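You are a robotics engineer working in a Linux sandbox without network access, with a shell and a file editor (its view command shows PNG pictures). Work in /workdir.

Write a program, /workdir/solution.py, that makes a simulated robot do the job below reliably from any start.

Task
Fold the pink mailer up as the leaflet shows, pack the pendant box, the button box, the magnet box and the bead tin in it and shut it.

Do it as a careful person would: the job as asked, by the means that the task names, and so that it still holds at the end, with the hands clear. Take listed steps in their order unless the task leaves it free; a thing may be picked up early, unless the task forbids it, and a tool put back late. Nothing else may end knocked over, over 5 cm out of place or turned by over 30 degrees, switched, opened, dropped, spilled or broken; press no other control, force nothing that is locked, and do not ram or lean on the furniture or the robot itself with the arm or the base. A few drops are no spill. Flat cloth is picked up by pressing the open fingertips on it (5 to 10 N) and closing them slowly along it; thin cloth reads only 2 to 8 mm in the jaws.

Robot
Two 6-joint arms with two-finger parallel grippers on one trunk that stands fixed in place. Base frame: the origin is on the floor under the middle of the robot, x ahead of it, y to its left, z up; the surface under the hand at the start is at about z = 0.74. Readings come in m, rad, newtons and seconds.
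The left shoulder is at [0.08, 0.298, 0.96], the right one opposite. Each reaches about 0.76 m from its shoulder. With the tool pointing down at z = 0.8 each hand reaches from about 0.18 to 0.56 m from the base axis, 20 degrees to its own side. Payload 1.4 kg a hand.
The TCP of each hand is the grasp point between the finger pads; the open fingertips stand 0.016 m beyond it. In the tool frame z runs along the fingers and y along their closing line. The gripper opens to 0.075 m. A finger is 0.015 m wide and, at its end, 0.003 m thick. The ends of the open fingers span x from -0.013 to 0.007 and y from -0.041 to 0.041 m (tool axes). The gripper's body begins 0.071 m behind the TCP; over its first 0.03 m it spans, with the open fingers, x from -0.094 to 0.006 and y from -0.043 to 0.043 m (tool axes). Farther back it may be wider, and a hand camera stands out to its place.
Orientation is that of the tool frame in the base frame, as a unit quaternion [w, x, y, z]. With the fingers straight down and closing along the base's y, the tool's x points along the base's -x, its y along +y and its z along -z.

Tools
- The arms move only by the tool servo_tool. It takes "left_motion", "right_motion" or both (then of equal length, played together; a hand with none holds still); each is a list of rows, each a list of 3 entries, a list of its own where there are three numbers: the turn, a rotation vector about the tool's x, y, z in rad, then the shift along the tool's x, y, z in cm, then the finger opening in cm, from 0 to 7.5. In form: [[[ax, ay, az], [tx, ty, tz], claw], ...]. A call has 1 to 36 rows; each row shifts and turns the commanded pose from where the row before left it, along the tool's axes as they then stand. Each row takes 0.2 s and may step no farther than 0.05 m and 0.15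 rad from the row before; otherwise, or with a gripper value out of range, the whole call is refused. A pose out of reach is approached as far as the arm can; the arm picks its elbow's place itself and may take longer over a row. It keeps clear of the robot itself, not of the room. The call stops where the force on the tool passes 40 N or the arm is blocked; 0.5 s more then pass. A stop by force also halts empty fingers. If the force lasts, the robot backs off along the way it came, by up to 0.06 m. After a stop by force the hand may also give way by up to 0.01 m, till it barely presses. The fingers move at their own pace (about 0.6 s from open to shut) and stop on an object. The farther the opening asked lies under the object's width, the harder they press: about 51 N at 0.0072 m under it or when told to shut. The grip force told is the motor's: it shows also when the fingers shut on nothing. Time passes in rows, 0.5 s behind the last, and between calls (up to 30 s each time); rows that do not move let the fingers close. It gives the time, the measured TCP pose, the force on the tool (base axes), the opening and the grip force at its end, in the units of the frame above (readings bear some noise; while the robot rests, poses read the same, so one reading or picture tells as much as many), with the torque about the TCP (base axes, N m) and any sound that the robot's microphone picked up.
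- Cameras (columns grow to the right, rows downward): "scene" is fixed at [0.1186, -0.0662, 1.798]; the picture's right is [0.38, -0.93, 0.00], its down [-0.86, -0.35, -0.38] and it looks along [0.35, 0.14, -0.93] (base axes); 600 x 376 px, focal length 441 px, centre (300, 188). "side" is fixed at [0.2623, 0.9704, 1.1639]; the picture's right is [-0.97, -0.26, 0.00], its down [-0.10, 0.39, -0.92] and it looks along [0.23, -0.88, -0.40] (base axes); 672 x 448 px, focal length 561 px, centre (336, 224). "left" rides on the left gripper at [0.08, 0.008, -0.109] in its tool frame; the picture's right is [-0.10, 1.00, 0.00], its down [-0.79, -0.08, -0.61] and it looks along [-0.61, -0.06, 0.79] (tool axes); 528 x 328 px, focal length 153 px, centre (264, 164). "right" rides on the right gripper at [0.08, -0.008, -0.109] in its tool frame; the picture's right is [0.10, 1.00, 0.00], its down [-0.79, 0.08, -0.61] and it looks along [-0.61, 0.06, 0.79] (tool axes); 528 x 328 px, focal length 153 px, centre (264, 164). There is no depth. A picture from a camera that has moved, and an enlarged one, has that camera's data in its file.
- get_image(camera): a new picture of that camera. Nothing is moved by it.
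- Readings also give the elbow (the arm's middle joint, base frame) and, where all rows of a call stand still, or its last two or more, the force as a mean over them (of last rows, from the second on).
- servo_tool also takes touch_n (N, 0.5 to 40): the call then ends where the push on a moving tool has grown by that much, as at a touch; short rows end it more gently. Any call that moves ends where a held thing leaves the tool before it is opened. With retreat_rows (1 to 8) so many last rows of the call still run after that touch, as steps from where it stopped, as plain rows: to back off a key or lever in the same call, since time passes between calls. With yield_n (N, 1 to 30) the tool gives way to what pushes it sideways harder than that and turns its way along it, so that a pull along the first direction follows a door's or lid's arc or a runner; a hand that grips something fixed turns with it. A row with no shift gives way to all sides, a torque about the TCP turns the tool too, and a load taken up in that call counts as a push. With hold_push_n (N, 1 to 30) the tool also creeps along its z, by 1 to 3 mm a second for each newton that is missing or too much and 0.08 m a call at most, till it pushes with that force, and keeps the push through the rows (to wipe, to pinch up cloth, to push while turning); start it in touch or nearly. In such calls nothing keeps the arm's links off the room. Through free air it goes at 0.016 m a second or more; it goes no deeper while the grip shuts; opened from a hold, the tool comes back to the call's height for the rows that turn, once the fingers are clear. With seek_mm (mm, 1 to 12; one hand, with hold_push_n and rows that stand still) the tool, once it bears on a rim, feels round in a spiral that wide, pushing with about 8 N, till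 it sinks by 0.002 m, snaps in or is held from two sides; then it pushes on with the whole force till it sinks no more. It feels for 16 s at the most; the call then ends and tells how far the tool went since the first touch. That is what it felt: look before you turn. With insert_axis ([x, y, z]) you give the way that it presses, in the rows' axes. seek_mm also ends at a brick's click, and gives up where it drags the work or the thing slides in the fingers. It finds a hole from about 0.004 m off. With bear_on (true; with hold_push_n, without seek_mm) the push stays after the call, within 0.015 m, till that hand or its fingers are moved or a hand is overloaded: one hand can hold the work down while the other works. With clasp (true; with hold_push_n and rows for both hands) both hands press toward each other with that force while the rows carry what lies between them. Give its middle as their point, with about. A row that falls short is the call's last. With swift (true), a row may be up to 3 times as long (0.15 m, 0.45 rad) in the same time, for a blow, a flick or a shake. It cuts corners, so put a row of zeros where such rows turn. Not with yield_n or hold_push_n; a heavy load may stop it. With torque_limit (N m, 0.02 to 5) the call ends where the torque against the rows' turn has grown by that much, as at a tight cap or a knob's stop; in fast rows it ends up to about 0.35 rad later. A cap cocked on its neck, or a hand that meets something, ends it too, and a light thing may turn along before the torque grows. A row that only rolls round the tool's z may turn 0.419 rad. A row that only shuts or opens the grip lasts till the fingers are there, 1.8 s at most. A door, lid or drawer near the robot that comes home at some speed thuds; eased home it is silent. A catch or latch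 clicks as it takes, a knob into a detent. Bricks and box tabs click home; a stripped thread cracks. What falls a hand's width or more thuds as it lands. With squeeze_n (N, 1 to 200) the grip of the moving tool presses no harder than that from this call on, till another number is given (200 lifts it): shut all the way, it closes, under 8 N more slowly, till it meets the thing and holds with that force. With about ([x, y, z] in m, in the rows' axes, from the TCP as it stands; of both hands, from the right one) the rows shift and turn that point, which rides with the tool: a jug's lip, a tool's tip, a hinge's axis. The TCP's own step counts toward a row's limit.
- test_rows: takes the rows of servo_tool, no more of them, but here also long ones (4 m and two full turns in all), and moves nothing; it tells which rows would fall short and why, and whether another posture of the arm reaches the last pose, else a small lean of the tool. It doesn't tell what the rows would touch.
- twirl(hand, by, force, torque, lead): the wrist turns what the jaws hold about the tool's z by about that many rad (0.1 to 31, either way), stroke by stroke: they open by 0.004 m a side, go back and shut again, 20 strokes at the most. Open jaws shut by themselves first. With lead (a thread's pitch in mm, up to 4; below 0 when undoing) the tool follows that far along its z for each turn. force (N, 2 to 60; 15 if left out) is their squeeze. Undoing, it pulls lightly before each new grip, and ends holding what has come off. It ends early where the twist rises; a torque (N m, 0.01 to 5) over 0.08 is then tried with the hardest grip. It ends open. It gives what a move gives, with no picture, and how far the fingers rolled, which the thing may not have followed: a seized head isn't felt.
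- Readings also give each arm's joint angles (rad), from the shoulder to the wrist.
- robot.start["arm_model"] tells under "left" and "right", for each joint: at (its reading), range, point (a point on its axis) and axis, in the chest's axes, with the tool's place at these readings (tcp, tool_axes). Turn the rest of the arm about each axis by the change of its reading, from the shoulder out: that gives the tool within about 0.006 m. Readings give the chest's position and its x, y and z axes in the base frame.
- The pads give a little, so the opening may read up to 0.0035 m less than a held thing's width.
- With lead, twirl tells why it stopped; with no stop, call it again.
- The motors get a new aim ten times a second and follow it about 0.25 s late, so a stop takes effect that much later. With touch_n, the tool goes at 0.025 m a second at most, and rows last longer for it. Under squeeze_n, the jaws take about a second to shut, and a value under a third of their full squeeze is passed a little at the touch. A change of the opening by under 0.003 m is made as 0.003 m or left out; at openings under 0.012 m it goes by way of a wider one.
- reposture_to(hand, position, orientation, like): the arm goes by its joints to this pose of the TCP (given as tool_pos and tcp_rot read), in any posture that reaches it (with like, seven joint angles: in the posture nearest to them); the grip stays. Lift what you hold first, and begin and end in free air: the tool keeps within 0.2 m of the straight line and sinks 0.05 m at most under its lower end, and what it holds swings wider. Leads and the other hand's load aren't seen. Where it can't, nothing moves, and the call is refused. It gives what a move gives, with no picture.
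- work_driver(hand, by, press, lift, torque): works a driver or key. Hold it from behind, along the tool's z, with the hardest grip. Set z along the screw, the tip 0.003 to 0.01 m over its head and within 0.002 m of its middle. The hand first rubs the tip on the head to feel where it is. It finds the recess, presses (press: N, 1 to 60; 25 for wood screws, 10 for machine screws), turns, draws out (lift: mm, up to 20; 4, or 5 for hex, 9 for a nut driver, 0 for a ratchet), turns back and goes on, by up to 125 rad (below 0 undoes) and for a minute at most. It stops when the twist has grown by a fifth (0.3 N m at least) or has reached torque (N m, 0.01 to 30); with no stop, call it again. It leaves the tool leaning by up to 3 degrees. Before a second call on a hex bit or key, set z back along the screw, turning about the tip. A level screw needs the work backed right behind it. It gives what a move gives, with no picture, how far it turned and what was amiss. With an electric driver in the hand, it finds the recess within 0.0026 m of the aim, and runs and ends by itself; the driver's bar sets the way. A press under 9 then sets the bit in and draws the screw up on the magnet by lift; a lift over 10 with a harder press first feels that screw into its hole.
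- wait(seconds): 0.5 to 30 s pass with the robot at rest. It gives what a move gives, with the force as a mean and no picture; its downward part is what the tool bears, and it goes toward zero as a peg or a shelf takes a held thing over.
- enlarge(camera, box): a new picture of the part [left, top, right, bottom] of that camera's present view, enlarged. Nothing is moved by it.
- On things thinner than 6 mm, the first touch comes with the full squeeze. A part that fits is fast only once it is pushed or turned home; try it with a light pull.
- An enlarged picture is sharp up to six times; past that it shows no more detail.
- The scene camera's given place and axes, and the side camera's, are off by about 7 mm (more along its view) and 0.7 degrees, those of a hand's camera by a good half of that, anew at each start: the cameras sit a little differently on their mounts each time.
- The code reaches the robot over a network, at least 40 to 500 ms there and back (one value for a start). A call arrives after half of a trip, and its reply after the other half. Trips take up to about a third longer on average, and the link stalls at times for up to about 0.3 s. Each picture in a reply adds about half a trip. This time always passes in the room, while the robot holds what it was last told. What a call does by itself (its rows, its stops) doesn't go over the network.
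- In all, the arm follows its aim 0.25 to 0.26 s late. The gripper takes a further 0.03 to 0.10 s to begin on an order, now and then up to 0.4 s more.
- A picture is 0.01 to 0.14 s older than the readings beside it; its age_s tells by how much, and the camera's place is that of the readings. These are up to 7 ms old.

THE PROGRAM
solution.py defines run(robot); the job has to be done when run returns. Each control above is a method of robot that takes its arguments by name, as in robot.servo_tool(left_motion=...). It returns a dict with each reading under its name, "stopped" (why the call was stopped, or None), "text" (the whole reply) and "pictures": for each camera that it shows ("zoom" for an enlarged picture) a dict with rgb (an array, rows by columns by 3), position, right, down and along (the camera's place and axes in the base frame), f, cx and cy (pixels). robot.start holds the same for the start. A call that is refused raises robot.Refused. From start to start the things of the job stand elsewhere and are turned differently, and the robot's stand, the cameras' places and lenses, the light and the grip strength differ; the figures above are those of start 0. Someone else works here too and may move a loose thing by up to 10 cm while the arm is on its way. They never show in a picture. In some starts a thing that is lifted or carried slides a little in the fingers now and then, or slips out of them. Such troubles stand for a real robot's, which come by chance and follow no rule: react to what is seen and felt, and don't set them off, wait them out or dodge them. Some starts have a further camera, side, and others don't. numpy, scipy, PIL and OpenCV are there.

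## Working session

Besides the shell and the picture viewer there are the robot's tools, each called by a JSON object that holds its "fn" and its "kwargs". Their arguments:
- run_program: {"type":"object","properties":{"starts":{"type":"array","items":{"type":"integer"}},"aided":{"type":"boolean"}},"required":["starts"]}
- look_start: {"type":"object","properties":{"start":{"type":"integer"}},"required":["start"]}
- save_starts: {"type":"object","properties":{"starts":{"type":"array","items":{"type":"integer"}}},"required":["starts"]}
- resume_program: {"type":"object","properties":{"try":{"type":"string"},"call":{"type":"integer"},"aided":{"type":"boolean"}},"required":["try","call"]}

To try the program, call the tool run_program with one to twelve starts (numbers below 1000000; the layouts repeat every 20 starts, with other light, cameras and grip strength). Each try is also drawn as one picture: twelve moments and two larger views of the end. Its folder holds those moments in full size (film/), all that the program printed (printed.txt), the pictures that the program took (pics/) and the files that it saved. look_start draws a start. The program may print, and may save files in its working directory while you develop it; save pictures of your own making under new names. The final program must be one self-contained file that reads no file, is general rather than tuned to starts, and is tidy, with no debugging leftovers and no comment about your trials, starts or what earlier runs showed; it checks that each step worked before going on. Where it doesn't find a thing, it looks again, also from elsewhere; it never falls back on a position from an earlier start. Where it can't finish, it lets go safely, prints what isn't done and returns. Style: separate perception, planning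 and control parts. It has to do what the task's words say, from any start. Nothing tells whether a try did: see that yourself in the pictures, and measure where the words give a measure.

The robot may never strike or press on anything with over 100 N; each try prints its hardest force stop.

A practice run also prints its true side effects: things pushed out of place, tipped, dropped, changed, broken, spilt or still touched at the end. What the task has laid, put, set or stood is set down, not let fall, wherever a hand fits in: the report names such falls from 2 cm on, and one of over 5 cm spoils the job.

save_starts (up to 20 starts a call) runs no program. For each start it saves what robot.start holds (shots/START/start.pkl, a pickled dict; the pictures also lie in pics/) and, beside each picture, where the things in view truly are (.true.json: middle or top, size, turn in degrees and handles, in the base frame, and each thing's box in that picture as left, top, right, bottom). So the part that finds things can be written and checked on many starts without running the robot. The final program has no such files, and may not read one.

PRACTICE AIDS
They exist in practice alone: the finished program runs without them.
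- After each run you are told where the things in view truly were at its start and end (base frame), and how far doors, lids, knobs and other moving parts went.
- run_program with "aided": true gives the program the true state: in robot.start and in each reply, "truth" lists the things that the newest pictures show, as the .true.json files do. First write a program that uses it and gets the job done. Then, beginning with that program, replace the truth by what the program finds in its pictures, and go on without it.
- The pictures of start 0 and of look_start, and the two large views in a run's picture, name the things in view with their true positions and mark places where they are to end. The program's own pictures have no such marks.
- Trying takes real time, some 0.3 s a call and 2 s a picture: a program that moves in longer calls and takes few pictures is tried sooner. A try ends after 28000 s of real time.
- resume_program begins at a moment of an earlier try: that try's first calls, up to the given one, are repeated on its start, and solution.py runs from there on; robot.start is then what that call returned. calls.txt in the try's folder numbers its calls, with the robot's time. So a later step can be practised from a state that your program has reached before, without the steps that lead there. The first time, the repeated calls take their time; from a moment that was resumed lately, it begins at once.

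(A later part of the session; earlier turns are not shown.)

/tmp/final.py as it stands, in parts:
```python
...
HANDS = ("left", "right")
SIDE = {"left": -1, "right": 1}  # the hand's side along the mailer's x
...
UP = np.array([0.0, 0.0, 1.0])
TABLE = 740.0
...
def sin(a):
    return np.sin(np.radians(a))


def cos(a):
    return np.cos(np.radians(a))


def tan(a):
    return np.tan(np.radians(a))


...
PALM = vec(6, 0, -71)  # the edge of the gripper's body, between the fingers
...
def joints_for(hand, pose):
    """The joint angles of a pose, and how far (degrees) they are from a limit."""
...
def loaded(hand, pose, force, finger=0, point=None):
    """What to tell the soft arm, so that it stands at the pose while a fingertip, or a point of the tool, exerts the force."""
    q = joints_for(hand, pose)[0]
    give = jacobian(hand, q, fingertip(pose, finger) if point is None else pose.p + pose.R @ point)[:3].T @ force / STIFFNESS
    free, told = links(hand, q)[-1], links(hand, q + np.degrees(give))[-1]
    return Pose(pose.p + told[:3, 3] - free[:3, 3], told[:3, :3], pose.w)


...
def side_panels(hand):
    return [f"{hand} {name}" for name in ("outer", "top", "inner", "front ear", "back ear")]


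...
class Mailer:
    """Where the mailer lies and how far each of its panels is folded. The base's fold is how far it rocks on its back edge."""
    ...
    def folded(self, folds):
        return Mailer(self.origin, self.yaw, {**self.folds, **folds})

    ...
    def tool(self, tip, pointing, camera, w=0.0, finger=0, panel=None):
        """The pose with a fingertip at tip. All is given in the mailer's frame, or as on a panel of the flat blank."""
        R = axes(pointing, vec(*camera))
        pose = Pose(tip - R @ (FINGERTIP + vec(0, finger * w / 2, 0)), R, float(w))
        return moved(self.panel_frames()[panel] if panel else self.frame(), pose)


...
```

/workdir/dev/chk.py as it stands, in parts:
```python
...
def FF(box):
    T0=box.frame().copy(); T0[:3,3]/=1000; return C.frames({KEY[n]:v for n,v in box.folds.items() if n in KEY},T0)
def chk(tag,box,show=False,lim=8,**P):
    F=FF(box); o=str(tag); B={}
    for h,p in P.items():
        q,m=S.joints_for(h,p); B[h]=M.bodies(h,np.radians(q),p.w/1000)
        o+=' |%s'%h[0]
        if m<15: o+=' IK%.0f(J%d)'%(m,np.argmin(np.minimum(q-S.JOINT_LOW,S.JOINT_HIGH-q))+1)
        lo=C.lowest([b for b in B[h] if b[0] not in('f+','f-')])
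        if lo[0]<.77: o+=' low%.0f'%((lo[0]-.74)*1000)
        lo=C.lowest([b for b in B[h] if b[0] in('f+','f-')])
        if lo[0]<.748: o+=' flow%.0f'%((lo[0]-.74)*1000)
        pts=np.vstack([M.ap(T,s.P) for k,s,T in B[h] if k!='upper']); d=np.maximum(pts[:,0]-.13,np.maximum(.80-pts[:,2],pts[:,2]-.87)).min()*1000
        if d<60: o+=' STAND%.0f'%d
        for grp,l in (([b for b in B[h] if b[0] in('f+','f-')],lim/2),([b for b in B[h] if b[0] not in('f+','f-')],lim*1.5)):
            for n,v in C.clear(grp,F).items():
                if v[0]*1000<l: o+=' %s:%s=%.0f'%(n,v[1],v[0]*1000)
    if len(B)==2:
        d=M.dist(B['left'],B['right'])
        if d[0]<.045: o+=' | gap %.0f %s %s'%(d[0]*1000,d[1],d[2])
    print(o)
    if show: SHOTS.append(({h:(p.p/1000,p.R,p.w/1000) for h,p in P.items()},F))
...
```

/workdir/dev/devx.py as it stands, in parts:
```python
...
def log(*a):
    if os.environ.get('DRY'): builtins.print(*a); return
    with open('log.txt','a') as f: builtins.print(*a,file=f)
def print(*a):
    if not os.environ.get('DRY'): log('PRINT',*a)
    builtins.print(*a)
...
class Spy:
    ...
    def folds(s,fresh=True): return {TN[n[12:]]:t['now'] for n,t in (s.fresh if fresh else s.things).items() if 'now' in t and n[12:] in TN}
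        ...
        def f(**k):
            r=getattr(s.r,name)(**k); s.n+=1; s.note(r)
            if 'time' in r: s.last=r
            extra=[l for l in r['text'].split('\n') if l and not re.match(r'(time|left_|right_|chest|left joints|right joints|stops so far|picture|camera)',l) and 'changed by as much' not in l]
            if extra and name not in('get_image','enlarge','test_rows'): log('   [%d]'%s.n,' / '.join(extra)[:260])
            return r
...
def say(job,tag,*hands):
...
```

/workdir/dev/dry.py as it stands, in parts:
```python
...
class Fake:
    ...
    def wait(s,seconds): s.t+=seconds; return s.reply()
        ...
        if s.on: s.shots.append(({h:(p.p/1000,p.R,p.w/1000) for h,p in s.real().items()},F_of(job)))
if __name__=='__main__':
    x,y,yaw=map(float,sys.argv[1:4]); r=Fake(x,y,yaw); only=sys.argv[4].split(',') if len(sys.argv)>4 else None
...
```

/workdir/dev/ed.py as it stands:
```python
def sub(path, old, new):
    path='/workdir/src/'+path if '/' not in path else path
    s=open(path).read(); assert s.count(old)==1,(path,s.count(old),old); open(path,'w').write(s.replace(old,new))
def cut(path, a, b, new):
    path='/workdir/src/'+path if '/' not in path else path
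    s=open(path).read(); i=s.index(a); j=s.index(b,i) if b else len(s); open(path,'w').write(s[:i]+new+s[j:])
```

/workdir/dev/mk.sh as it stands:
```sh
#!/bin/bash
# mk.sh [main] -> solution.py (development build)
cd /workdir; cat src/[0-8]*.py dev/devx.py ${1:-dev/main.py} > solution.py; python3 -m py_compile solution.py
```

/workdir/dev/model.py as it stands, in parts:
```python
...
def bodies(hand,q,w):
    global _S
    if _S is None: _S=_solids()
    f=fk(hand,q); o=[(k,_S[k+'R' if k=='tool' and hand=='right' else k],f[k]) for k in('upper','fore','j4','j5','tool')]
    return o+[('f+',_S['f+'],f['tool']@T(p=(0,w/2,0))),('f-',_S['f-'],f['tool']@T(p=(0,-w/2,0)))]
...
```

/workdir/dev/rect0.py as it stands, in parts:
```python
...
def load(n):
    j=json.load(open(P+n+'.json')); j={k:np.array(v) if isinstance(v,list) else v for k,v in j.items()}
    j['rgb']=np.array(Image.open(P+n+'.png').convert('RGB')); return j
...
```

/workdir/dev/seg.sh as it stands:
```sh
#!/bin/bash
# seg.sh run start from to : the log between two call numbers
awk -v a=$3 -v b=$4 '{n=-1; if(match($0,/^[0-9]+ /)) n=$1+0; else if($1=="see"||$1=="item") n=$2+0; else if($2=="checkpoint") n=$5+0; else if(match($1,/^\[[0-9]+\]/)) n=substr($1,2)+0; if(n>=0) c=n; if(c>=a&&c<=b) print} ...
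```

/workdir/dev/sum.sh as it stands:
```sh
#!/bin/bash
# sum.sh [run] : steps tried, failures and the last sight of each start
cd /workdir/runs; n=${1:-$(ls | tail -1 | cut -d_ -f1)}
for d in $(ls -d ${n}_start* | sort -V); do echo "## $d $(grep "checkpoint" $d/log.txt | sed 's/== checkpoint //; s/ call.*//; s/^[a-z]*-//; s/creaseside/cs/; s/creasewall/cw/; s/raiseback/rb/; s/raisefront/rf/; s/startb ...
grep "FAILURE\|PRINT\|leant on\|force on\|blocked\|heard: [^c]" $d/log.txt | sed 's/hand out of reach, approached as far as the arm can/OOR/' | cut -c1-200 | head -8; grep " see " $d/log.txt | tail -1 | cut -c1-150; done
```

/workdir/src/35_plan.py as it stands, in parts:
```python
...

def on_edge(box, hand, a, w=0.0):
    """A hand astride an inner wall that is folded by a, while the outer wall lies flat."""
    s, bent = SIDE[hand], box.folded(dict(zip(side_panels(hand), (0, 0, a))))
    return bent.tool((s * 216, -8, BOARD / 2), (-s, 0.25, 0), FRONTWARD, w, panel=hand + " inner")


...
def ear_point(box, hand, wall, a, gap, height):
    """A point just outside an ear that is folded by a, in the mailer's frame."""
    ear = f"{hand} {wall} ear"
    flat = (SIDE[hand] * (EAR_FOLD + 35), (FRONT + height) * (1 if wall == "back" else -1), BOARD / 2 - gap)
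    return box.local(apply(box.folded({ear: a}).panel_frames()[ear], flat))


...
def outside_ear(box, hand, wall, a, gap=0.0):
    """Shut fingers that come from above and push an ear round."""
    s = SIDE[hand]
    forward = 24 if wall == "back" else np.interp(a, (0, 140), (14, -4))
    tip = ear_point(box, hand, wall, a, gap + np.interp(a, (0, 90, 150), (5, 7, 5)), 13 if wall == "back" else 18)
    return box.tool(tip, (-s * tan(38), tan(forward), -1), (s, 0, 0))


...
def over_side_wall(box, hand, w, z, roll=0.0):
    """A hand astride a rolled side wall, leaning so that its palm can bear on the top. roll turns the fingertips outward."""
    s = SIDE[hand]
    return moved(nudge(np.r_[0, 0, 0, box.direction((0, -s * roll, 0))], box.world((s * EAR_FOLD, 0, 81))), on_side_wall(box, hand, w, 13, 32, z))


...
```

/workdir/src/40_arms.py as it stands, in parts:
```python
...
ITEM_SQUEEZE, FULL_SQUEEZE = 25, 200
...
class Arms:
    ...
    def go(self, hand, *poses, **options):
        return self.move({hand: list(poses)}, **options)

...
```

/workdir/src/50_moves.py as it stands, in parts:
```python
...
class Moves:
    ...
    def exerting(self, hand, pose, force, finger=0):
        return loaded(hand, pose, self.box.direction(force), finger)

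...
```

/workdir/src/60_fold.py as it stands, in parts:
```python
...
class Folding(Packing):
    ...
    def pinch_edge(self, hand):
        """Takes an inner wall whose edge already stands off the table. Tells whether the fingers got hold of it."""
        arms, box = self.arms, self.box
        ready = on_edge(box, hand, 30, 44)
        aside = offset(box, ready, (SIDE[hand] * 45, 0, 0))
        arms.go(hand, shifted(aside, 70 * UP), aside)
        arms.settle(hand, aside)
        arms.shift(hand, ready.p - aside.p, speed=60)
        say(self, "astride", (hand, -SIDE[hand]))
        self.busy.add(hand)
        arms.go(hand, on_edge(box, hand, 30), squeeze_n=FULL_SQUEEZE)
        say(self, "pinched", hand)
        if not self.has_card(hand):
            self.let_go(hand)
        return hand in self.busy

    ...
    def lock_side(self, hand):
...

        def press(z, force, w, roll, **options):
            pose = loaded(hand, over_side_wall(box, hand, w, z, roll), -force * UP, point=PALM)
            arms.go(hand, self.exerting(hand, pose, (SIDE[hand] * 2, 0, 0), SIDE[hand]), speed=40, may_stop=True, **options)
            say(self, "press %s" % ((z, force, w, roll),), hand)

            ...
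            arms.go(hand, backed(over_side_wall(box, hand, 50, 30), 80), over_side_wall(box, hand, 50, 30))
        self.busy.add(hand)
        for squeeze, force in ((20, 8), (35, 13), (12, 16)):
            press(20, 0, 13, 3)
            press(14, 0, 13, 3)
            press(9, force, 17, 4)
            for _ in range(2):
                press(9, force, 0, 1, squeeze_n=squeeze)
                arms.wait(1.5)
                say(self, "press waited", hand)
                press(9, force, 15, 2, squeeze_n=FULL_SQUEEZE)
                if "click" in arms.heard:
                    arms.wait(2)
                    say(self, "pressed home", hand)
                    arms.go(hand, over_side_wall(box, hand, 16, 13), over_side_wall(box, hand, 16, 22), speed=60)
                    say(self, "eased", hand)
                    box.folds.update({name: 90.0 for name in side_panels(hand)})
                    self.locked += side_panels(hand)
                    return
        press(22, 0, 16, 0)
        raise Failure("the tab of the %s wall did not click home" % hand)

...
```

```bash
cd /workdir && cat > dev/pk.sh <<'E'
#!/bin/bash
# pk.sh run start : the lock steps
grep "press\|click\|eased" /workdir/runs/$1_start$2/log.txt | sed 's/ told [^ ]*//; s/^[0-9]* t[0-9]* \(press \)\?//; s/, /,/g; s/ lag [^ ]*//; s/|box.*//; s/ | .*//' | cut -c1-120
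E
chmod +x dev/pk.sh; dev/seg.sh 083 56 140 162 170; dev/sum.sh; dev/pk.sh 083 56
```

```text
== checkpoint walls
== creaseside140
   see 144 (341,1,-91.1) sc 0.59 LI=23/16
147 t155 astride |l -221,-10,6 lag 1,1,1 F -2,1,-2 w44 |box 8,0,1 +1 t0 | LI=17 LT=3 LO=14
148 t156 pinched |l -210,-8,26 lag 1,0,0 F 0,0,0 |box 8,0,2 +1 t0 | LO=12
   w 0.0
152 t163 pin |r 22,22,2 lag 10,2,-18 F 5,0,27 |box 9,0,1 +1 t0 | 
154 t166 table 0.6 |l -251,23,1 lag 0,2,-4 F 0,3,10 w50 |box 9,0,1 +1 t0 | LI=10 LT=-1 LO=0
155 t168 edge |l -222,24,1 lag 7,2,0 F -3,-2,4 w50 |box 9,0,1 +1 t0 | LO=4
156 t170 lift 30 |l -188,29,36 lag 2,2,1 F 0,3,-1 w50 |box 9,0,1 +1 t0 | LI=23 LT=6 LO=19
PRINT Drawing back: the finger slipped off the edge of the left wall
157 t171 withdrew |l -164,30,42 lag 0,0,1 F -1,0,0 w50 |box 9,0,1 +1 t0 | 
158 t172 withdrew |l -177,28,108 lag 0,1,2 F 0,0,0 w50 |box 9,0,1 +1 t0 | LI=15 LT=1 LO=7
159 t173 withdrew |l -179,28,162 lag 1,0,2 F 1,0,0 w50 |box 9,0,1 +1 t0 | 
160 t174 withdrew |r 22,24,6 lag 0,-2,-2 F 1,-2,1 |box 9,0,1 +1 t0 | 
161 t176 withdrew |r 40,23,69 lag 0,-1,0 F 0,0,-2 |box 9,0,1 +1 t0 | 
162 t177 withdrew |r 41,24,122 lag 1,-1,2 F -1,0,-2 |box 9,0,1 +1 t0 | 
## 083_start56 cs140 cs166 cw185 rb206 tb224 cw234 cs253 rf273 sbe291 fe310 fe323 fe334 co348 rbw358 lk364 sbe383 fe402 fe420 fe439 co458 lk472 pack 
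PRINT Drawing back: the finger slipped off the edge of the left wall
   [410] stopped in row 1 (right hand): the force on the tool passed its limit at 40 N (the readings are from after the stop); the commanded pose is now the measured one
PRINT Drawing back: a move was stopped: stopped in row 1 (right hand): the force on the tool passed its limit at 40 N (the readings are from after the stop); the commanded pose is now the measured one
   see 499 (427,-1,-90.9) sc 0.71 miss [-0.8 -0.5] -0.2 
back creased |l -201,22,46 F 0,-1,1 w2 |r 92,55,45 lag 3,-2,-5 F 0,1,3 w2 
front creased |l -203,23,45 F 1,2,-1 w2 |r 96,-55,50 lag -1,-2,-1 F 1,-1,2 w3 
creased |r 162,-22,70 F 1,1,0 w50
outer creased |l -99,-14,133 F -3,-2,2 w2 |r 60,-54,45 lag -6,-2,1 F 2,0,1 w2 
(20,0,13,3) |l -82,13,20 F 2,-2,0 w13 att 2.3 O90.3 T54.3 tab 72.6,4.8 
(14,0,13,3) |l -82,14,18 F 1,-3,12 w13 att 2.3 O90.3 T56.9 tab 73.4,4.5 
(9,8,17,4) |l -82,13,15 F 1,-5,28 w17 att 3.2 O89.6 T71.6 tab 69.7,3.3 
(9,8,0,1) |l -83,13,14 F 1,-4,29 w12 att 1.4 O89.8 T69.8 tab 72.5,3.2 
waited |l -84,13,14 F -1,-8,29 w9 att 1.6 O90.1 T70.2 tab 76.9,3.0 
   [376] heard: click
(9,8,15,2) |l -82,14,13 F 2,-4,24 w14 att 2.0 O89.6 T91.9 tab 75.6,0.5 
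pressed home |l -82,14,13 F 2,-4,23 w14 att 2.0 O89.6 T92.0 tab 75.7,0.5 
eased |l -81,13,20 F 0,0,-1 w15 att 0.3 O89.6 T92.0 tab 75.7,0.5 
outer creased |r 92,-13,132 F 3,-2,0 w2 |l -73,9,35 lag 0,5,4 F 0,0,-1 w9 
(20,0,13,3) |r 83,13,22 F -2,-1,1 w13 att 2.7 O90.4 T54.9 tab 73.8,4.6 
(14,0,13,3) |r 83,13,19 F -1,-2,11 w13 att 3.0 O90.1 T64.7 tab 75.1,3.6 
(9,8,17,4) |r 84,13,16 F -2,-7,28 w17 att 3.9 O89.9 T70.2 tab 75.0,3.0 
(9,8,0,1) |r 84,13,15 F 0,-7,28 w9 att 1.9 O90.0 T72.9 tab 76.8,2.7 
waited |r 84,13,16 F -1,-7,27 w9 att 1.7 O90.0 T73.0 tab 77.0,2.7 
(9,8,15,2) |r 83,13,16 F -1,-6,27 w15 att 2.0 O89.8 T70.8 tab 73.0,3.1 
(9,8,0,1) |r 84,13,15 F -1,-4,28 w9 att 1.5 O89.9 T74.3 tab 76.8,2.6 
waited |r 84,13,15 F 0,-5,28 w9 att 1.6 O90.0 T75.6 tab 76.9,2.4 
   [492] heard: click
(9,8,15,2) |r 82,15,15 F -3,-6,24 w14 att 1.9 O89.6 T91.7 tab 75.6,0.6 
pressed home |r 82,15,15 F -2,-5,23 w14 att 1.9 O89.6 T91.7 tab 75.6,0.6 
eased |r 81,14,23 F -1,0,-2 w15 att 0.6 O89.6 T91.7 tab 75.6,0.6 
```

```bash
cd /workdir && dev/seg.sh 083 56 166 186 150; dev/seg.sh 083 56 398 440 190
```

```text
   see 166 (341,-8,-90.1) sc 0.78 miss [ 0.1 -0.7] 0.0 LI=14/15
== creaseside166
   see 170 (342,-7,-90.1) sc 0.60 
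172 t187 astride |l -221,-9,7 lag 0,1,0 F -1,1,1 w44 |box 2,1,2 +0 t0 | 
173 t188 pinched |l -209,-9,27 lag 0,1,-1 F 1,1,1 w2 |box -2,0,2 +0 t0 | LI=23 LT=5 LO=0
   w 2.1
175 t192 pin |r 21,22,1 lag 10,3,-17 F 5,0,29 | 
177 t196 turned |l -178,-8,50 lag -2,-9,-6 F -5,0,18 w2 |r 21,22,1 lag 10,3,-17 F 4,1,28 | LI=74 LT=0
   see 185 (341,-6,-90.3) sc 0.77 miss [-1.   0.5] 0.1 LI=38/39
== creasewall185
398 t559 dwelt |r 77,16,15 lag -2,0,3 F 1,1,-1 |l -79,13,36 lag 0,0,2 F -1,0,0 w9 |box -2,-1,2 -0 t0 | 
   see 402 (428,5,-91.6) sc 0.74 miss [-0.7 -0.2] 0.5 RBE=53/52
== foldear402
404 t569 pushed to 75 f1.2 |r 91,16,13 lag -2,0,3 F 2,0,0 | RBE=85
405 t570 pushed to 98 f1.3 |r 81,16,14 lag -4,1,3 F 1,-1,0 | RBE=96
406 t571 pushed to 121 f3.0 |r 79,18,13 lag -10,2,4 F 10,-2,11 |box -3,2,2 +2 t0 | 
407 t572 pushed to 144 f5.9 |r 80,24,13 lag -21,10,11 F 22,-9,21 |box -5,6,3 +4 t1 | RBE=92 RFE=-6
408 t574 pushed to 167 f6.0 |r 68,39,14 lag -22,20,19 F 19,-10,14 |box -7,13,5 +7 t2 | RBE=107 RO=3 RFE=-15
   [410] stopped in row 1 (right hand): the force on the tool passed its limit at 40 N (the readings are from after the stop)
PRINT Drawing back: a move was stopped: stopped in row 1 (right hand): the force on the tool passed its limit at 40 N (the readings are from after the stop)
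411 t576 withdrew |r 68,45,16 lag 1,-1,1 F 4,2,2 |box -15,18,8 +9 t4 | RBE=102 RFE=-12
412 t577 withdrew |r 98,18,68 lag 4,2,3 F -1,1,-2 |box -6,15,6 +8 t3 | LI=89 RFE=-9 RBE=58
413 t579 withdrew |r 103,16,123 lag 2,2,2 F -2,2,-2 |box -6,15,6 +8 t3 | 
414 t579 withdrew |l -76,11,42 lag -5,3,4 F 1,2,-2 w36 |box -4,14,1 +9 t0 | LT=90
415 t581 withdrew |l -67,-39,86 lag -4,2,4 F 1,1,0 w36 |box -4,14,1 +9 t0 | 
416 t582 withdrew |l -67,-41,138 lag -3,1,5 F 0,0,-1 w36 |box -4,14,1 +9 t0 | RO=0
   see 420 (451,33,-83.7) sc 0.72 miss [-1.4 -0. ] 0.6 RBE=59/58
== foldear420
422 t592 gripped |l -74,9,35 lag -6,3,3 F 0,1,0 w9 |box 3,-4,2 -2 t0 | 
   w 8.7
   see 426 (424,-2,-92.5) sc 0.74 miss [-0.2 -0.6] 0.4 
428 t599 pushed to 80 f1.0 |r 85,12,13 lag 2,3,3 F 0,1,-2 | RBE=90
429 t600 pushed to 101 f1.0 |r 75,12,13 lag 1,4,3 F 3,-2,1 | RBE=103
430 t601 pushed to 123 f1.0 |r 61,16,13 lag 1,6,5 F 2,-1,2 |box -2,0,2 +0 t0 | RBE=122
431 t602 pushed to 145 f2.4 |r 60,21,12 lag -2,8,6 F 6,-4,4 |box -4,4,2 +1 t1 | RBE=120
432 t604 pushed to 167 f4.7 |r 62,28,10 lag -8,18,12 F 15,-8,12 |box -5,8,3 +4 t1 | RBE=114 LT=92
435 t610 dwelt |r 43,43,18 lag 1,8,5 F 0,0,0 |l -64,7,36 lag -1,3,2 F -1,1,0 w9 |box 11,0,2 +1 t0 | LI=91 RBE=172 LT=90 FW=90
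   see 439 (424,-1,-93.1) sc 0.74 miss [-0.7 -0.1] 0.0 RBE=100/100
== foldear439
```

```bash
cd /workdir && python3 - <<'E'
import re,glob,pickle
for d in sorted(glob.glob('runs/07[15]_start*')+glob.glob('runs/083*')):
    L=open(d+'/log.txt').read().split('== checkpoint ')
    o=d[5:].replace('_start','/')
    for seg in L:
        m=re.match(r'[lr]ears-foldear(\d+)',seg)
        if m:
            F=[max(abs(int(x)) for x in f.split(',')) for f in re.findall(r'pushed to .* F (\S+)',seg)]
            ck=glob.glob(d+'/ck_%03d_*foldear*'%int(m.group(1)))[0]; t=pickle.load(open(ck,'rb'))['things']
            e=re.findall(r'([LR][BF]E)=\d+/',seg.split('see')[-1])
            o+=' %s:%d(%s)'%(e[0][:2] if e else '?',max(F or [0]),t['pink mailer back wall']['now'] if e and e[0][1]=='B' else t['pink mailer front wall']['now'])
    print(o)
E
```

```text
071/13 LB:4(86.0) LF:4(87.4) RB:2(88.5) RF:4(87.8)
071/17 LB:4(85.0) LF:4(88.1) RB:2(88.5) RF:5(87.9)
071/18 LB:3(82.6) LF:4(87.9) RB:3(88.7) RF:5(87.9)
071/19 LB:2(84.6) LF:4(87.7) RB:2(88.8) RF:3(88.4)
071/22 LB:2(85.2) LF:3(87.4) RB:4(88.6) RF:5(88.1)
071/23 LB:3(85.4) LF:4(87.6) RB:2(88.6) RF:5(88.2)
071/41 LB:2(80.8) LF:3(87.8) RB:3(88.5) RF:5(87.6)
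071/44 LB:3(84.9) LF:4(88.1) RB:3(88.6) RF:4(87.9)
075/39 LB:2(87.7) LF:4(87.1) RB:2(88.6) RF:5(87.9)
075/45 LB:3(85.0) LF:4(87.8) RB:3(88.6) RF:4(87.8)
075/46 LB:3(83.3) LF:3(87.5) RB:2(88.6) RF:3(88.5)
075/47 LB:3(88.4) LF:4(87.7) RB:16(88.6) RB:7(88.5) RF:5(88.8)
075/48 LB:2(82.5) LF:4(87.5) RB:2(88.5) RF:5(87.8)
075/49 LB:2(82.6) LF:4(88.0) RB:2(88.5) RF:4(88.2)
075/50 LB:3(83.2) LF:4(87.4) RB:2(88.7) RF:4(87.4)
075/51 LB:2(84.1) LF:4(87.7) RB:3(88.6) RF:5(88.1)
075/56
075/60 LB:2(84.6) LF:3(87.5) RB:2(88.6) RF:4(88.0)
083/56 LB:6(84.9) LB:3(75.6) LF:4(87.5) RB:22(88.6) RB:15(88.4) RF:10(89.9)
```

```bash
cd /workdir && n=$(grep "rears-foldear" runs/075_start47/log.txt | head -1 | awk '{print $5}'); dev/seg.sh 075 47 $n $((n+30)) 150 | grep -v "withdrew"; n=$(grep "rears-foldear" runs/075_start48/log.txt | head -1 | awk '{print $5}'); dev/seg.sh 075 48 $n $((n+12)) 150;  dev/seg.sh 083 56 310 334 150; dev/seg.sh 083 56 439 452 150
```

```text
   see 353 (433,6,-91.4) sc 0.74 miss [ 0.7 -0.8] 0.9 RBE=55/54
== foldear353
355 t658 pushed to 77 f1.4 |r 91,15,14 lag -2,0,1 F 0,1,1 |box 0,-1,2 +1 t0 | RBE=86
356 t660 pushed to 100 f1.2 |r 79,15,15 lag -3,1,2 F 1,0,1 |box 0,-1,2 +1 t0 | RBE=100
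357 t661 pushed to 122 f1.0 |r 64,19,15 lag -1,2,2 F 2,-2,1 |box -1,0,2 +1 t0 | RBE=119
358 t662 pushed to 144 f2.1 |r 62,24,14 lag -4,4,3 F 8,-4,6 |box -3,4,2 +3 t1 | 
359 t664 pushed to 167 f4.0 |r 63,32,12 lag -11,15,9 F 15,-8,16 |box -4,8,3 +5 t1 | RBE=114 LT=93
362 t671 dwelt |r 57,37,11 lag -26,18,15 F 23,-7,16 |l -86,14,39 lag 24,-5,-1 F -15,5,5 w9 |box -14,13,4 +6 t2 | LI=87 RBE=112 FW=90
   see 366 (434,9,-91.0) sc 0.74 miss [ 0.  -0.9] 0.4 RBE=66/65
== foldear366
368 t687 pushed to 91 f1.2 |r 81,15,15 lag -1,0,2 F 0,1,1 | LI=90 RBE=98 LT=91 RFE=-13
369 t688 pushed to 116 f1.0 |r 67,18,17 lag -1,2,1 F 2,-2,0 | RBE=118
370 t690 pushed to 141 f1.9 |r 62,23,15 lag -4,4,2 F 7,-4,7 |box -1,2,2 +1 t1 | RBE=123
371 t691 pushed to 167 f2.1 |r 49,38,14 lag -5,8,6 F 2,-2,1 |box -1,2,3 +2 t1 | RBE=150
374 t698 dwelt |r 45,42,16 lag -1,3,2 F 0,0,1 |l -74,9,37 lag 4,0,1 F -1,1,0 w9 |box 1,2,2 +2 t1 | RBE=160
   see 378 (434,7,-90.7) sc 0.75 miss [ 0.5 -0.6] 0.2 RBE=95/94
== foldear378
380 t713 pushed to 10 f1.3 |r 114,-46,22 lag 0,4,1 F 0,-2,2 |box 1,-1,2 +1 t0 | RFE=10 RBE=94
381 t714 pushed to 33 f1.3 |r 112,-38,22 lag 0,5,1 F 2,-5,2 |box 0,1,2 +1 t1 | RFE=23
382 t716 pushed to 56 f1.7 |r 105,-30,22 lag -3,8,1 F 3,-3,0 |box -1,3,3 +2 t1 | RFE=48
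383 t717 pushed to 80 f1.6 |r 91,-20,23 lag -4,5,1 F 3,-2,0 |box -1,2,3 +2 t1 | RFE=82
   see 354 (433,9,-90.9) sc 0.82 miss [1.  0.3] -0.2 LT=90/94 LI=90/86 RBE=54/53
== foldear354
356 t520 pushed to 76 f1.2 |r 90,16,15 lag -1,0,0 F 2,1,0 | RBE=87
357 t521 pushed to 99 f1.0 |r 79,14,16 lag -2,2,1 F 1,1,0 | RBE=100
358 t522 pushed to 121 f1.0 |r 66,17,15 lag -3,3,2 F 2,-1,1 | RBE=119
359 t524 pushed to 144 f1.0 |r 54,27,15 lag -2,4,2 F 0,1,0 |box 1,1,2 +1 t0 | RBE=139
360 t525 pushed to 167 f1.1 |r 48,38,15 lag -2,5,3 F 2,-2,1 |box 1,1,2 +1 t0 | RBE=158
361 t529 dwelt |r 47,39,15 lag -2,4,3 F 1,-2,0 |l -77,8,34 lag 3,4,4 F -1,1,1 w9 |box 1,1,2 +1 t0 | 
   see 365 (435,10,-90.5) sc 0.76 miss [ 0.4 -0.1] 0.4 LT=90/94 RBE=93/91
== foldear365
   see 310 (431,-0,-89.8) sc 0.77 miss [-0.5  0.1] -0.3 LBE=55/54
== foldear310
312 t415 pushed to 77 f1.5 |l -92,16,15 lag 3,0,2 F 1,2,-1 | LBE=83 LI=35
313 t416 pushed to 99 f1.5 |l -80,16,17 lag 5,2,2 F -1,0,0 | LBE=96
314 t417 pushed to 122 f2.1 |l -71,20,17 lag 9,3,4 F -3,-1,0 | LBE=109 LO=-0 LI=47
315 t418 pushed to 144 f2.9 |l -66,31,15 lag 16,3,7 F -5,-4,3 |box 2,3,1 -2 t0 | LBE=116 BW=82 LI=50
316 t419 pushed to 167 f2.9 |l -63,45,14 lag 19,5,10 F -6,-5,4 |box 4,5,2 -4 t0 | LBE=124 RFE=-4 BW=78 LI=53
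319 t425 dwelt |l -47,46,20 lag 22,-6,3 F -5,-3,10 |r 62,-51,45 lag -3,-4,0 F 1,1,2 w2 |box 4,6,2 -4 t0 | LBE=147 BW=75 LI=67
   see 323 (434,-4,-90.9) sc 0.77 miss [-1.   0.2] -0.2 LBE=86/85
== foldear323
325 t441 pushed to 106 f1.4 |l -71,19,23 lag 2,2,3 F -2,-2,1 | LBE=110 LO=4 LI=38
326 t442 pushed to 128 f1.2 |l -62,25,23 lag 3,2,2 F -2,-1,0 | LBE=126
327 t443 pushed to 149 f1.2 |l -53,33,19 lag 3,3,3 F -1,-3,1 | LBE=143
328 t444 pushed to 171 f1.4 |l -47,44,16 lag 2,5,3 F -1,-2,1 | LBE=163
330 t449 dwelt |l -46,44,16 lag 2,5,3 F -1,0,1 |r 61,-52,45 lag -2,-4,0 F 1,0,2 w2 | LBE=165
   see 334 (434,-3,-90.7) sc 0.78 miss [-0.8  0.7] -0.4 LBE=99/97
== foldear334
   see 439 (424,-1,-93.1) sc 0.74 miss [-0.7 -0.1] 0.0 RBE=100/100
== foldear439
   see 443 (424,-1,-93.1) sc 0.74 miss [-0.7 -0.1] -0.0 
445 t624 pushed to 14 f1.7 |r 109,-46,20 lag 5,8,4 F -1,-3,2 |box -1,1,2 +1 t0 | RFE=10 RBE=100
446 t625 pushed to 36 f1.8 |r 108,-38,19 lag 3,10,4 F 1,-3,1 |box -2,4,2 +2 t1 | RFE=24
447 t626 pushed to 59 f1.7 |r 98,-29,19 lag 2,11,4 F 2,-4,0 |box -2,4,3 +2 t1 | RFE=57
448 t627 pushed to 82 f1.3 |r 86,-24,19 lag 0,10,4 F 4,-3,1 |box -3,5,3 +3 t1 | RFE=87
449 t628 pushed to 104 f2.4 |r 86,-26,17 lag -6,10,5 F 10,-4,6 |box -3,5,2 +3 t0 | RFE=96
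450 t629 pushed to 127 f1.0 |r 51,-23,21 lag 1,0,1 F 0,1,2 |box -3,0,2 -0 t0 | RFE=149
451 t630 pushed to 150 f1.0 |r 46,-32,20 lag 4,-1,0 F 1,4,0 |box -2,0,2 -0 t0 | RFE=165
```

```bash
cd /workdir && cat > /tmp/c.py <<'E'
import sys; sys.path.insert(0,'/workdir/dev')
from chk import *
base={'back':88,'front':88}
for n in side_panels('left'): base[n]=90
for RI in (30,38,46):
  for wall,fe,be in(('back',-10,None),('front',None,95)):
    for a in ((55,90,105,120,140,167) if wall=='back' else (-10,30,60,85,100,125,150)):
        b=Mailer((430,0,TABLE),-90).folded({**base,'right inner':RI,'right front ear':a if fe is None else fe,'right back ear':a if be is None else be})
        chk((RI,wall,a),b,lim=12,right=outside_ear(b,'right',wall,a))
E
python3 /tmp/c.py | sed 's/ R[BF]E:f[+-]=[-0-9]*//g; s/ low[0-9]*//'; sed -n '/^def gripper_solids/,/^def /p' src/*.py | head -24
```

```text
(30, 'back', 55) |r RFE:tool=16
(30, 'back', 90) |r RFE:tool=6 RIW:tool=18
(30, 'back', 105) |r FW:tool=13 RFE:tool=1
(30, 'back', 120) |r FW:tool=7 RFE:tool=-1
(30, 'back', 140) |r FW:tool=0 RFE:tool=1 RLW:tool=14
(30, 'back', 167) |r FW:tool=13 L:tool=9 TF:j4=11 RFE:tool=14 RLW:tool=1
(30, 'front', -10) |r
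(30, 'front', 30) |r
(30, 'front', 60) |r
(30, 'front', 85) |r RIW:tool=18
(30, 'front', 100) |r
(30, 'front', 125) |r TF:j4=9
(30, 'front', 150) |r FW:f+=5 L:j4=12 TF:j4=0 RLW:j4=16
(38, 'back', 55) |r RFE:tool=16
(38, 'back', 90) |r RFE:tool=6 RIW:tool=9
(38, 'back', 105) |r FW:tool=13 RFE:tool=1 RIW:tool=10
(38, 'back', 120) |r FW:tool=7 RFE:tool=-1 RIW:tool=12
(38, 'back', 140) |r FW:tool=0 RFE:tool=1 RLW:tool=14 RIW:tool=16
(38, 'back', 167) |r FW:tool=13 L:tool=9 TF:j4=11 RFE:tool=14 RLW:tool=1
(38, 'front', -10) |r
(38, 'front', 30) |r
(38, 'front', 60) |r
(38, 'front', 85) |r RIW:tool=11
(38, 'front', 100) |r RIW:tool=8
(38, 'front', 125) |r TF:j4=9 RIW:tool=12
(38, 'front', 150) |r FW:f+=5 L:j4=12 TF:j4=0 RLW:j4=16 RIW:tool=17
(46, 'back', 55) |r RFE:tool=16
(46, 'back', 90) |r RFE:tool=6 RIW:tool=6
(46, 'back', 105) |r FW:tool=13 RFE:tool=1 RIW:tool=0
(46, 'back', 120) |r FW:tool=7 RFE:tool=-1 RIW:tool=3
(46, 'back', 140) |r FW:tool=0 RFE:tool=1 RLW:tool=14 RIW:tool=6
(46, 'back', 167) |r FW:tool=13 L:tool=9 TF:j4=11 RFE:tool=14 RLW:tool=1 RIW:tool=12
(46, 'front', -10) |r
(46, 'front', 30) |r
(46, 'front', 60) |r
(46, 'front', 85) |r RIW:tool=12
(46, 'front', 100) |r RIW:tool=3
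(46, 'front', 125) |r TF:j4=9 RIW:tool=3
(46, 'front', 150) |r FW:f+=5 L:j4=12 TF:j4=0 RLW:j4=16 RIW:tool=7
def gripper_solids(hand, w):
    """Convex pieces of a gripper, in tool axes."""
    def block(*spans):
        return np.array(np.meshgrid(*spans), float).reshape(3, -1).T

    blade = ([(7, 0, 16), (-3, 0, 16), (7, 3, 16), (-3, 3, 16), (7, 0, -9), (-23, 0, -9), (7, 7, -9), (-23, 5, -9)],
             [(7, 0, -9), (-23, 0, -9), (7, 7, -9), (-23, 5, -9), (7, 0, -46), (-62, 0, -46), (7, 22, -46), (-62, 14, -46)],
             [(7, 0, -46), (-62, 0, -46), (7, 22, -46), (-62, 14, -46), (7, 0, -71), (7, 30, -71), (-92, 0, -58), (-92, 18, -71)])
    solids = [np.array(piece, float) * (1, f, 1) + (0, f * w / 2, 0) for f in (1, -1) for piece in blade]
    stalk = -8 * SIDE[hand]
    return solids + [block((-90, 6), (-45, 45), (-88, -71)), block((-73, -15), (-29, 29), (-135, -88)),
                     block((-20, 85), (stalk - 6, stalk + 6), (-134, -120)), block((70, 106), (stalk - 14, stalk + 14), (-135, -105))]


def arm_solids(hand, pose):
```

```bash
cd /workdir && cat > /tmp/c.py <<'E'
import sys,itertools; sys.path.insert(0,'/workdir/dev')
from chk import *
from multiprocessing import Pool
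def clear(b,h,p,skip):
    q,m=S.joints_for(h,p); B=M.bodies(h,np.radians(q),p.w/1000); F=FF(b); out={}
    for grp,fing in (([x for x in B if x[0] in('f+','f-')],1),([x for x in B if x[0] not in('f+','f-')],0)):
        for n,v in C.clear(grp,F).items():
            if fing and n in skip: continue
            out[n+':'+v[1]]=v[0]*1000+(3 if fing else 0)
    out['IK']=m+5
    return out
def job(args):
    h,wall,a,lean,fw,yaw=args; s=SIDE[h]; res={}
    for RI,bw,fe in ((32,88,-14),(44,88 if h=='right' else 84,-4)):
        base={'back':bw,'front':88}
        if h=='right':
            for n in side_panels('left'): base[n]=90
        b=Mailer((430,0,TABLE),-90).folded({**base,h+' inner':RI,h+' front ear':a if wall=='front' else fe,h+' back ear':a if wall=='back' else 95})
        tip=ear_point(b,h,wall,a,np.interp(a,(0,90,150),(5,7,5)),13 if wall=='back' else 18)
        p=b.tool(tip,(-s*tan(lean),tan(fw),-1),(s*cos(yaw),sin(yaw),0))
        H=h[0].upper()
        for k,v in clear(b,h,p,('B',H+'OW',H+wall[0].upper()+'E')+(('BW',) if wall=='back' and a>150 else ('FW',) if wall=='front' and a>140 else ())).items(): res[k]=min(res.get(k,99),v)
    k=min(res,key=res.get); return res[k],k,(lean,fw,yaw)
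if __name__=='__main__':
  with Pool(8) as P:
    for h in ('right',):
      for wall,A in (('back',(60,90,105,120,140,155,167)),('front',(60,85,100,125,150))):
        for a in A:
            R=P.map(job,[(h,wall,a,l,f,y) for l in (30,34,38) for f in ((8,12,16,20,24,28) if wall=='back' else (-10,-4,2,8,14)) for y in (-20,0,20)])
            R.sort(key=lambda r:-r[0]); print(h,wall,a,' '.join('%.0f %s %s'%r for r in R[:4]).replace(', ',','))
E
nproc; time python3 /tmp/c.py
```

```text
2multiprocessing.pool.RemoteTraceback: 
"""
Traceback (most recent call last):
  File "/tmp/c.py", line 22, in job
    for k,v in clear(b,h,p,('B',H+'OW',H+wall[0].upper()+'E')+(('BW',) if wall=='back' and a>150 else ('FW',) if wall=='front' and a>140 else ())).items(): res[k]=min(res.get(k,99),v)
               ~~~~~^^^^^^^^^^^^^^^^^^^^^^^^^^^^^^^^^^^^^^^^^^^^^^^^^^^^^^^^^^^^^^^^^^^^^^^^^^^^^^^^^^^^^^^^^^^^^^^^^^^^^^^^^^^^^^^^^^^^^^^^^^^^^^
  File "/tmp/c.py", line 9, in clear
    out[n+':'+v[1]]=v[0]*1000+(3 if fing else 0)
        ~~~~~^~~~~
TypeError: can only concatenate str (not "NoneType") to str
"""

The above exception was the direct cause of the following exception:

Traceback (most recent call last):
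  File "/tmp/c.py", line 29, in <module>
    R=P.map(job,[(h,wall,a,l,f,y) for l in (30,34,38) for f in ((8,12,16,20,24,28) if wall=='back' else (-10,-4,2,8,14)) for y in (-20,0,20)])
TypeError: can only concatenate str (not "NoneType") to str

real	0m0.655s
user	0m0.785s
sys	0m0.243s
```

```bash
cd /workdir && sed -i "s/out\[n+':'+v\[1\]\]/out['%s:%s'%(n,v[1])]/; s/Pool(8)/Pool(2)/" /tmp/c.py; time python3 /tmp/c.py
```

```text
right back 60 17 RLW:tool (38,16,20) 16 RLW:tool (38,20,0) 16 RLW:tool (34,20,0) 15 RFE:tool (30,20,0)
right back 90 13 RLW:tool (38,12,20) 13 RFE:tool (30,16,0) 12 RFE:tool (38,16,20) 11 RLW:tool (34,12,20)
right back 105 11 RFE:tool (38,12,20) 10 RFE:tool (34,12,20) 10 RFE:tool (34,16,0) 10 RFE:tool (30,12,20)
right back 120 9 RFE:tool (34,16,0) 9 RFE:tool (30,12,20) 7 RFE:tool (34,12,20) 6 RFE:tool (38,12,20)
right back 140 7 FW:tool (38,20,0) 7 FW:tool (34,20,0) 7 FW:tool (30,20,0) 3 RLW:tool (38,16,0)
right back 155 7 FW:tool (30,24,0) 7 FW:tool (34,24,0) 6 RLW:tool (38,24,0) 3 RFE:tool (34,28,-20)
right back 167 6 FW:tool (30,28,0) 6 FW:tool (34,28,0) 5 RLW:tool (38,28,0) 3 RLW:tool (30,24,0)
right front 60 26 FW:f+ (34,14,-20) 24 RIW:tool (38,14,-20) 24 RIW:tool (34,-4,0) 24 TF:j4 (30,-4,0)
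right front 85 19 RBE:f- (30,14,-20) 17 FW:f+ (34,8,0) 17 RIW:tool (34,14,-20) 16 FW:f+ (30,8,0)
right front 100 16 FW:f+ (30,14,-20) 15 FW:f+ (34,-4,20) 15 RIW:tool (34,8,0) 15 FW:f+ (30,8,0)
right front 125 11 FW:f+ (38,-4,20) 11 L:tool (38,8,-20) 9 TF:j4 (34,8,-20) 9 FW:f+ (38,14,-20)
right front 150 21 FW:tool (38,2,20) 20 FW:tool (34,2,20) 20 FW:tool (30,2,20) 20 FW:tool (38,8,20)
real	0m5.321s
user	0m9.827s
sys	0m0.151s
```

```bash
cd /workdir && python3 - <<'E'
import sys; sys.path.insert(0,'/tmp')
from c import *
def show(tag,wall,A,f):
    for h in HANDS: print(tag,h[0],' '.join('%d:%.0f %s'%(a,*job((h,wall,a,*f(a)))[:2]) for a in A))
A=(55,75,90,105,120,140,155,167)
show('old','back',A,lambda a:(38,24,0))
show('new','back',A,lambda a:(34,np.interp(a,(60,90,120,140,165),(20,16,16,20,27)),0))
show('n31','back',A,lambda a:(31,np.interp(a,(60,90,120,140,165),(20,16,16,20,27)),0))
A=(-10,30,60,85,100,112,125,138,150)
show('old','front',A,lambda a:(38,np.interp(a,(0,140),(14,-4)),0))
show('f1','front',A,lambda a:(34,8,0))
show('f2','front',A,lambda a:(34,np.interp(a,(0,100,150),(14,8,2)),np.interp(a,(100,150),(0,20))))
show('f3','front',A,lambda a:(34,np.interp(a,(0,100,150),(14,6,6)),0))
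E
```

```text
old l 55:17 LFE:tool 75:11 LFE:tool 90:6 LFE:tool 105:1 LFE:tool 120:-1 LFE:tool 140:0 FW:tool 155:6 LLW:tool 167:1 LLW:tool
old r 55:16 RFE:tool 75:10 RFE:tool 90:5 RIW:tool 105:1 RFE:tool 120:-2 RFE:tool 140:0 FW:tool 155:6 RLW:tool 167:1 RLW:tool
new l 55:14 LLW:tool 75:17 LLW:tool 90:13 LIW:tool 105:12 LFE:tool 120:11 LFE:tool 140:7 FW:tool 155:7 FW:tool 167:5 LLW:tool
new r 55:14 RLW:tool 75:15 RIW:tool 90:11 RIW:tool 105:10 RFE:tool 120:9 RFE:tool 140:7 FW:tool 155:7 FW:tool 167:5 RLW:tool
n31 l 55:14 LLW:tool 75:16 LFE:tool 90:15 LLW:tool 105:12 LFE:tool 120:8 TF:j4 140:7 FW:tool 155:7 FW:tool 167:8 FW:tool
n31 r 55:14 RLW:tool 75:14 RFE:tool 90:13 RFE:tool 105:9 RFE:tool 120:8 TF:j4 140:7 FW:tool 155:7 FW:tool 167:8 FW:tool
old l -10:29 FW:f+ 30:25 FW:f- 60:20 FW:f- 85:11 LIW:tool 100:2 LIW:tool 112:3 LIW:tool 125:4 LIW:tool 138:1 TF:j4 150:0 TF:j4
old r -10:29 FW:f- 30:25 FW:f+ 60:20 FW:f+ 85:11 RIW:tool 100:2 RIW:tool 112:3 RIW:tool 125:5 RIW:tool 138:1 TF:j4 150:0 TF:j4
f1 l -10:23 FW:f+ 30:21 FW:f- 60:15 FW:f- 85:17 FW:f- 100:14 LIW:tool 112:13 FW:f- 125:8 FW:f- 138:2 FW:f- 150:19 FW:tool
f1 r -10:23 FW:f- 30:21 FW:f+ 60:15 FW:f+ 85:17 FW:f+ 100:15 RIW:tool 112:13 FW:f+ 125:8 FW:f+ 138:2 FW:f+ 150:19 FW:tool
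f2 l -10:26 FW:f+ 30:20 FW:f- 60:13 FW:f- 85:16 FW:f- 100:14 LIW:tool 112:12 FW:f- 125:8 FW:f- 138:2 FW:f- 150:20 FW:tool
f2 r -10:26 FW:f- 30:20 FW:f+ 60:13 FW:f+ 85:16 FW:f+ 100:15 RIW:tool 112:12 FW:f+ 125:8 FW:f+ 138:2 FW:f+ 150:20 FW:tool
f3 l -10:26 FW:f+ 30:20 FW:f- 60:14 FW:f- 85:17 LIW:tool 100:14 LIW:tool 112:15 LIW:tool 125:10 FW:f- 138:4 FW:f- 150:19 FW:tool
f3 r -10:26 FW:f- 30:20 FW:f+ 60:14 FW:f+ 85:17 RIW:tool 100:14 RIW:tool 112:15 FW:f+ 125:10 FW:f+ 138:4 FW:f+ 150:19 FW:tool
```

```bash
cd /workdir && python3 - <<'E'
import sys; sys.path.insert(0,'dev')
from ed import sub,cut
sub('src/35_plan.py','''    forward = 24 if wall == "back" else np.interp(a, (0, 140), (14, -4))''','''    forward = np.interp(a, (60, 90, 120, 140, 165), (20, 16, 16, 20, 27)) if wall == "back" else np.interp(a, (0, 100, 140), (14, 6, 2))''')
sub('src/35_plan.py','''    return box.tool(tip, (-s * tan(38), tan(forward), -1), (s, 0, 0))''','''    return box.tool(tip, (-s * tan(33), tan(forward), -1), (s, 0, 0))''')
sub('src/35_plan.py','''def on_edge(box, hand, a, w=0.0):
    """A hand astride an inner wall that is folded by a, while the outer wall lies flat."""
    s, bent = SIDE[hand], box.folded(dict(zip(side_panels(hand), (0, 0, a))))
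''','''def on_edge(box, hand, a, w=0.0, outer=0.0):
    """A hand astride an inner wall that is folded by a."""
    s, bent = SIDE[hand], box.folded(dict(zip(side_panels(hand), (outer, 0, a))))
''')
sub('src/60_fold.py','''        arms, box = self.arms, self.box
        ready = on_edge(box, hand, 30, 44)
''','''        arms, box = self.arms, self.box
        outer, top, inner = (box.folds[name] for name in side_panels(hand)[:3])
        ready = on_edge(box, hand, max(top + inner, 30 - outer), 44, outer)
''')
sub('src/60_fold.py','''        arms.go(hand, on_edge(box, hand, 30), squeeze_n=FULL_SQUEEZE)
''','''        arms.go(hand, ready._replace(w=0.0), squeeze_n=FULL_SQUEEZE)
''')
sub('src/60_fold.py','''        def press(z, force, w, roll, **options):
            pose = loaded(hand, over_side_wall(box, hand, w, z, roll), -force * UP, point=PALM)
            arms.go(hand, self.exerting(hand, pose, (SIDE[hand] * 2, 0, 0), SIDE[hand]), speed=40, may_stop=True, **options)
''','''        def press(z, force, w, roll, **options):
            pose = loaded(hand, over_side_wall(box, hand, w, z, roll), -force * UP, point=PALM)
            arms.go(hand, self.exerting(hand, pose, (SIDE[hand] * 0.7 * roll, 0, 0), SIDE[hand]), speed=40, may_stop=True, **options)
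''')
sub('src/60_fold.py','''                arms.wait(1.5)
                say(self, "press waited", hand)
                press(9, force, 15, 2, squeeze_n=FULL_SQUEEZE)
                if "click" in arms.heard:
                    arms.wait(2)
''','''                arms.wait(1.5)
                say(self, "press waited", hand)
                press(9, force, 0, 6)
                press(9, force, 13.5, 6, squeeze_n=FULL_SQUEEZE)
                arms.wait(1)
                if "click" in arms.heard:
                    press(9, force, 16, 2)
                    arms.wait(1)
''')
E
echo end > dev/stop; dev/mk.sh; python3 dev/dry.py 2>&1 | tail -5
```

```text
Traceback (most recent call last):
  File "/workdir/dev/dry.py", line 63, in <module>
    x,y,yaw=map(float,sys.argv[1:4]); r=Fake(x,y,yaw); only=sys.argv[4].split(',') if len(sys.argv)>4 else None
    ^^^^^^^
ValueError: not enough values to unpack (expected 3, got 0)
```

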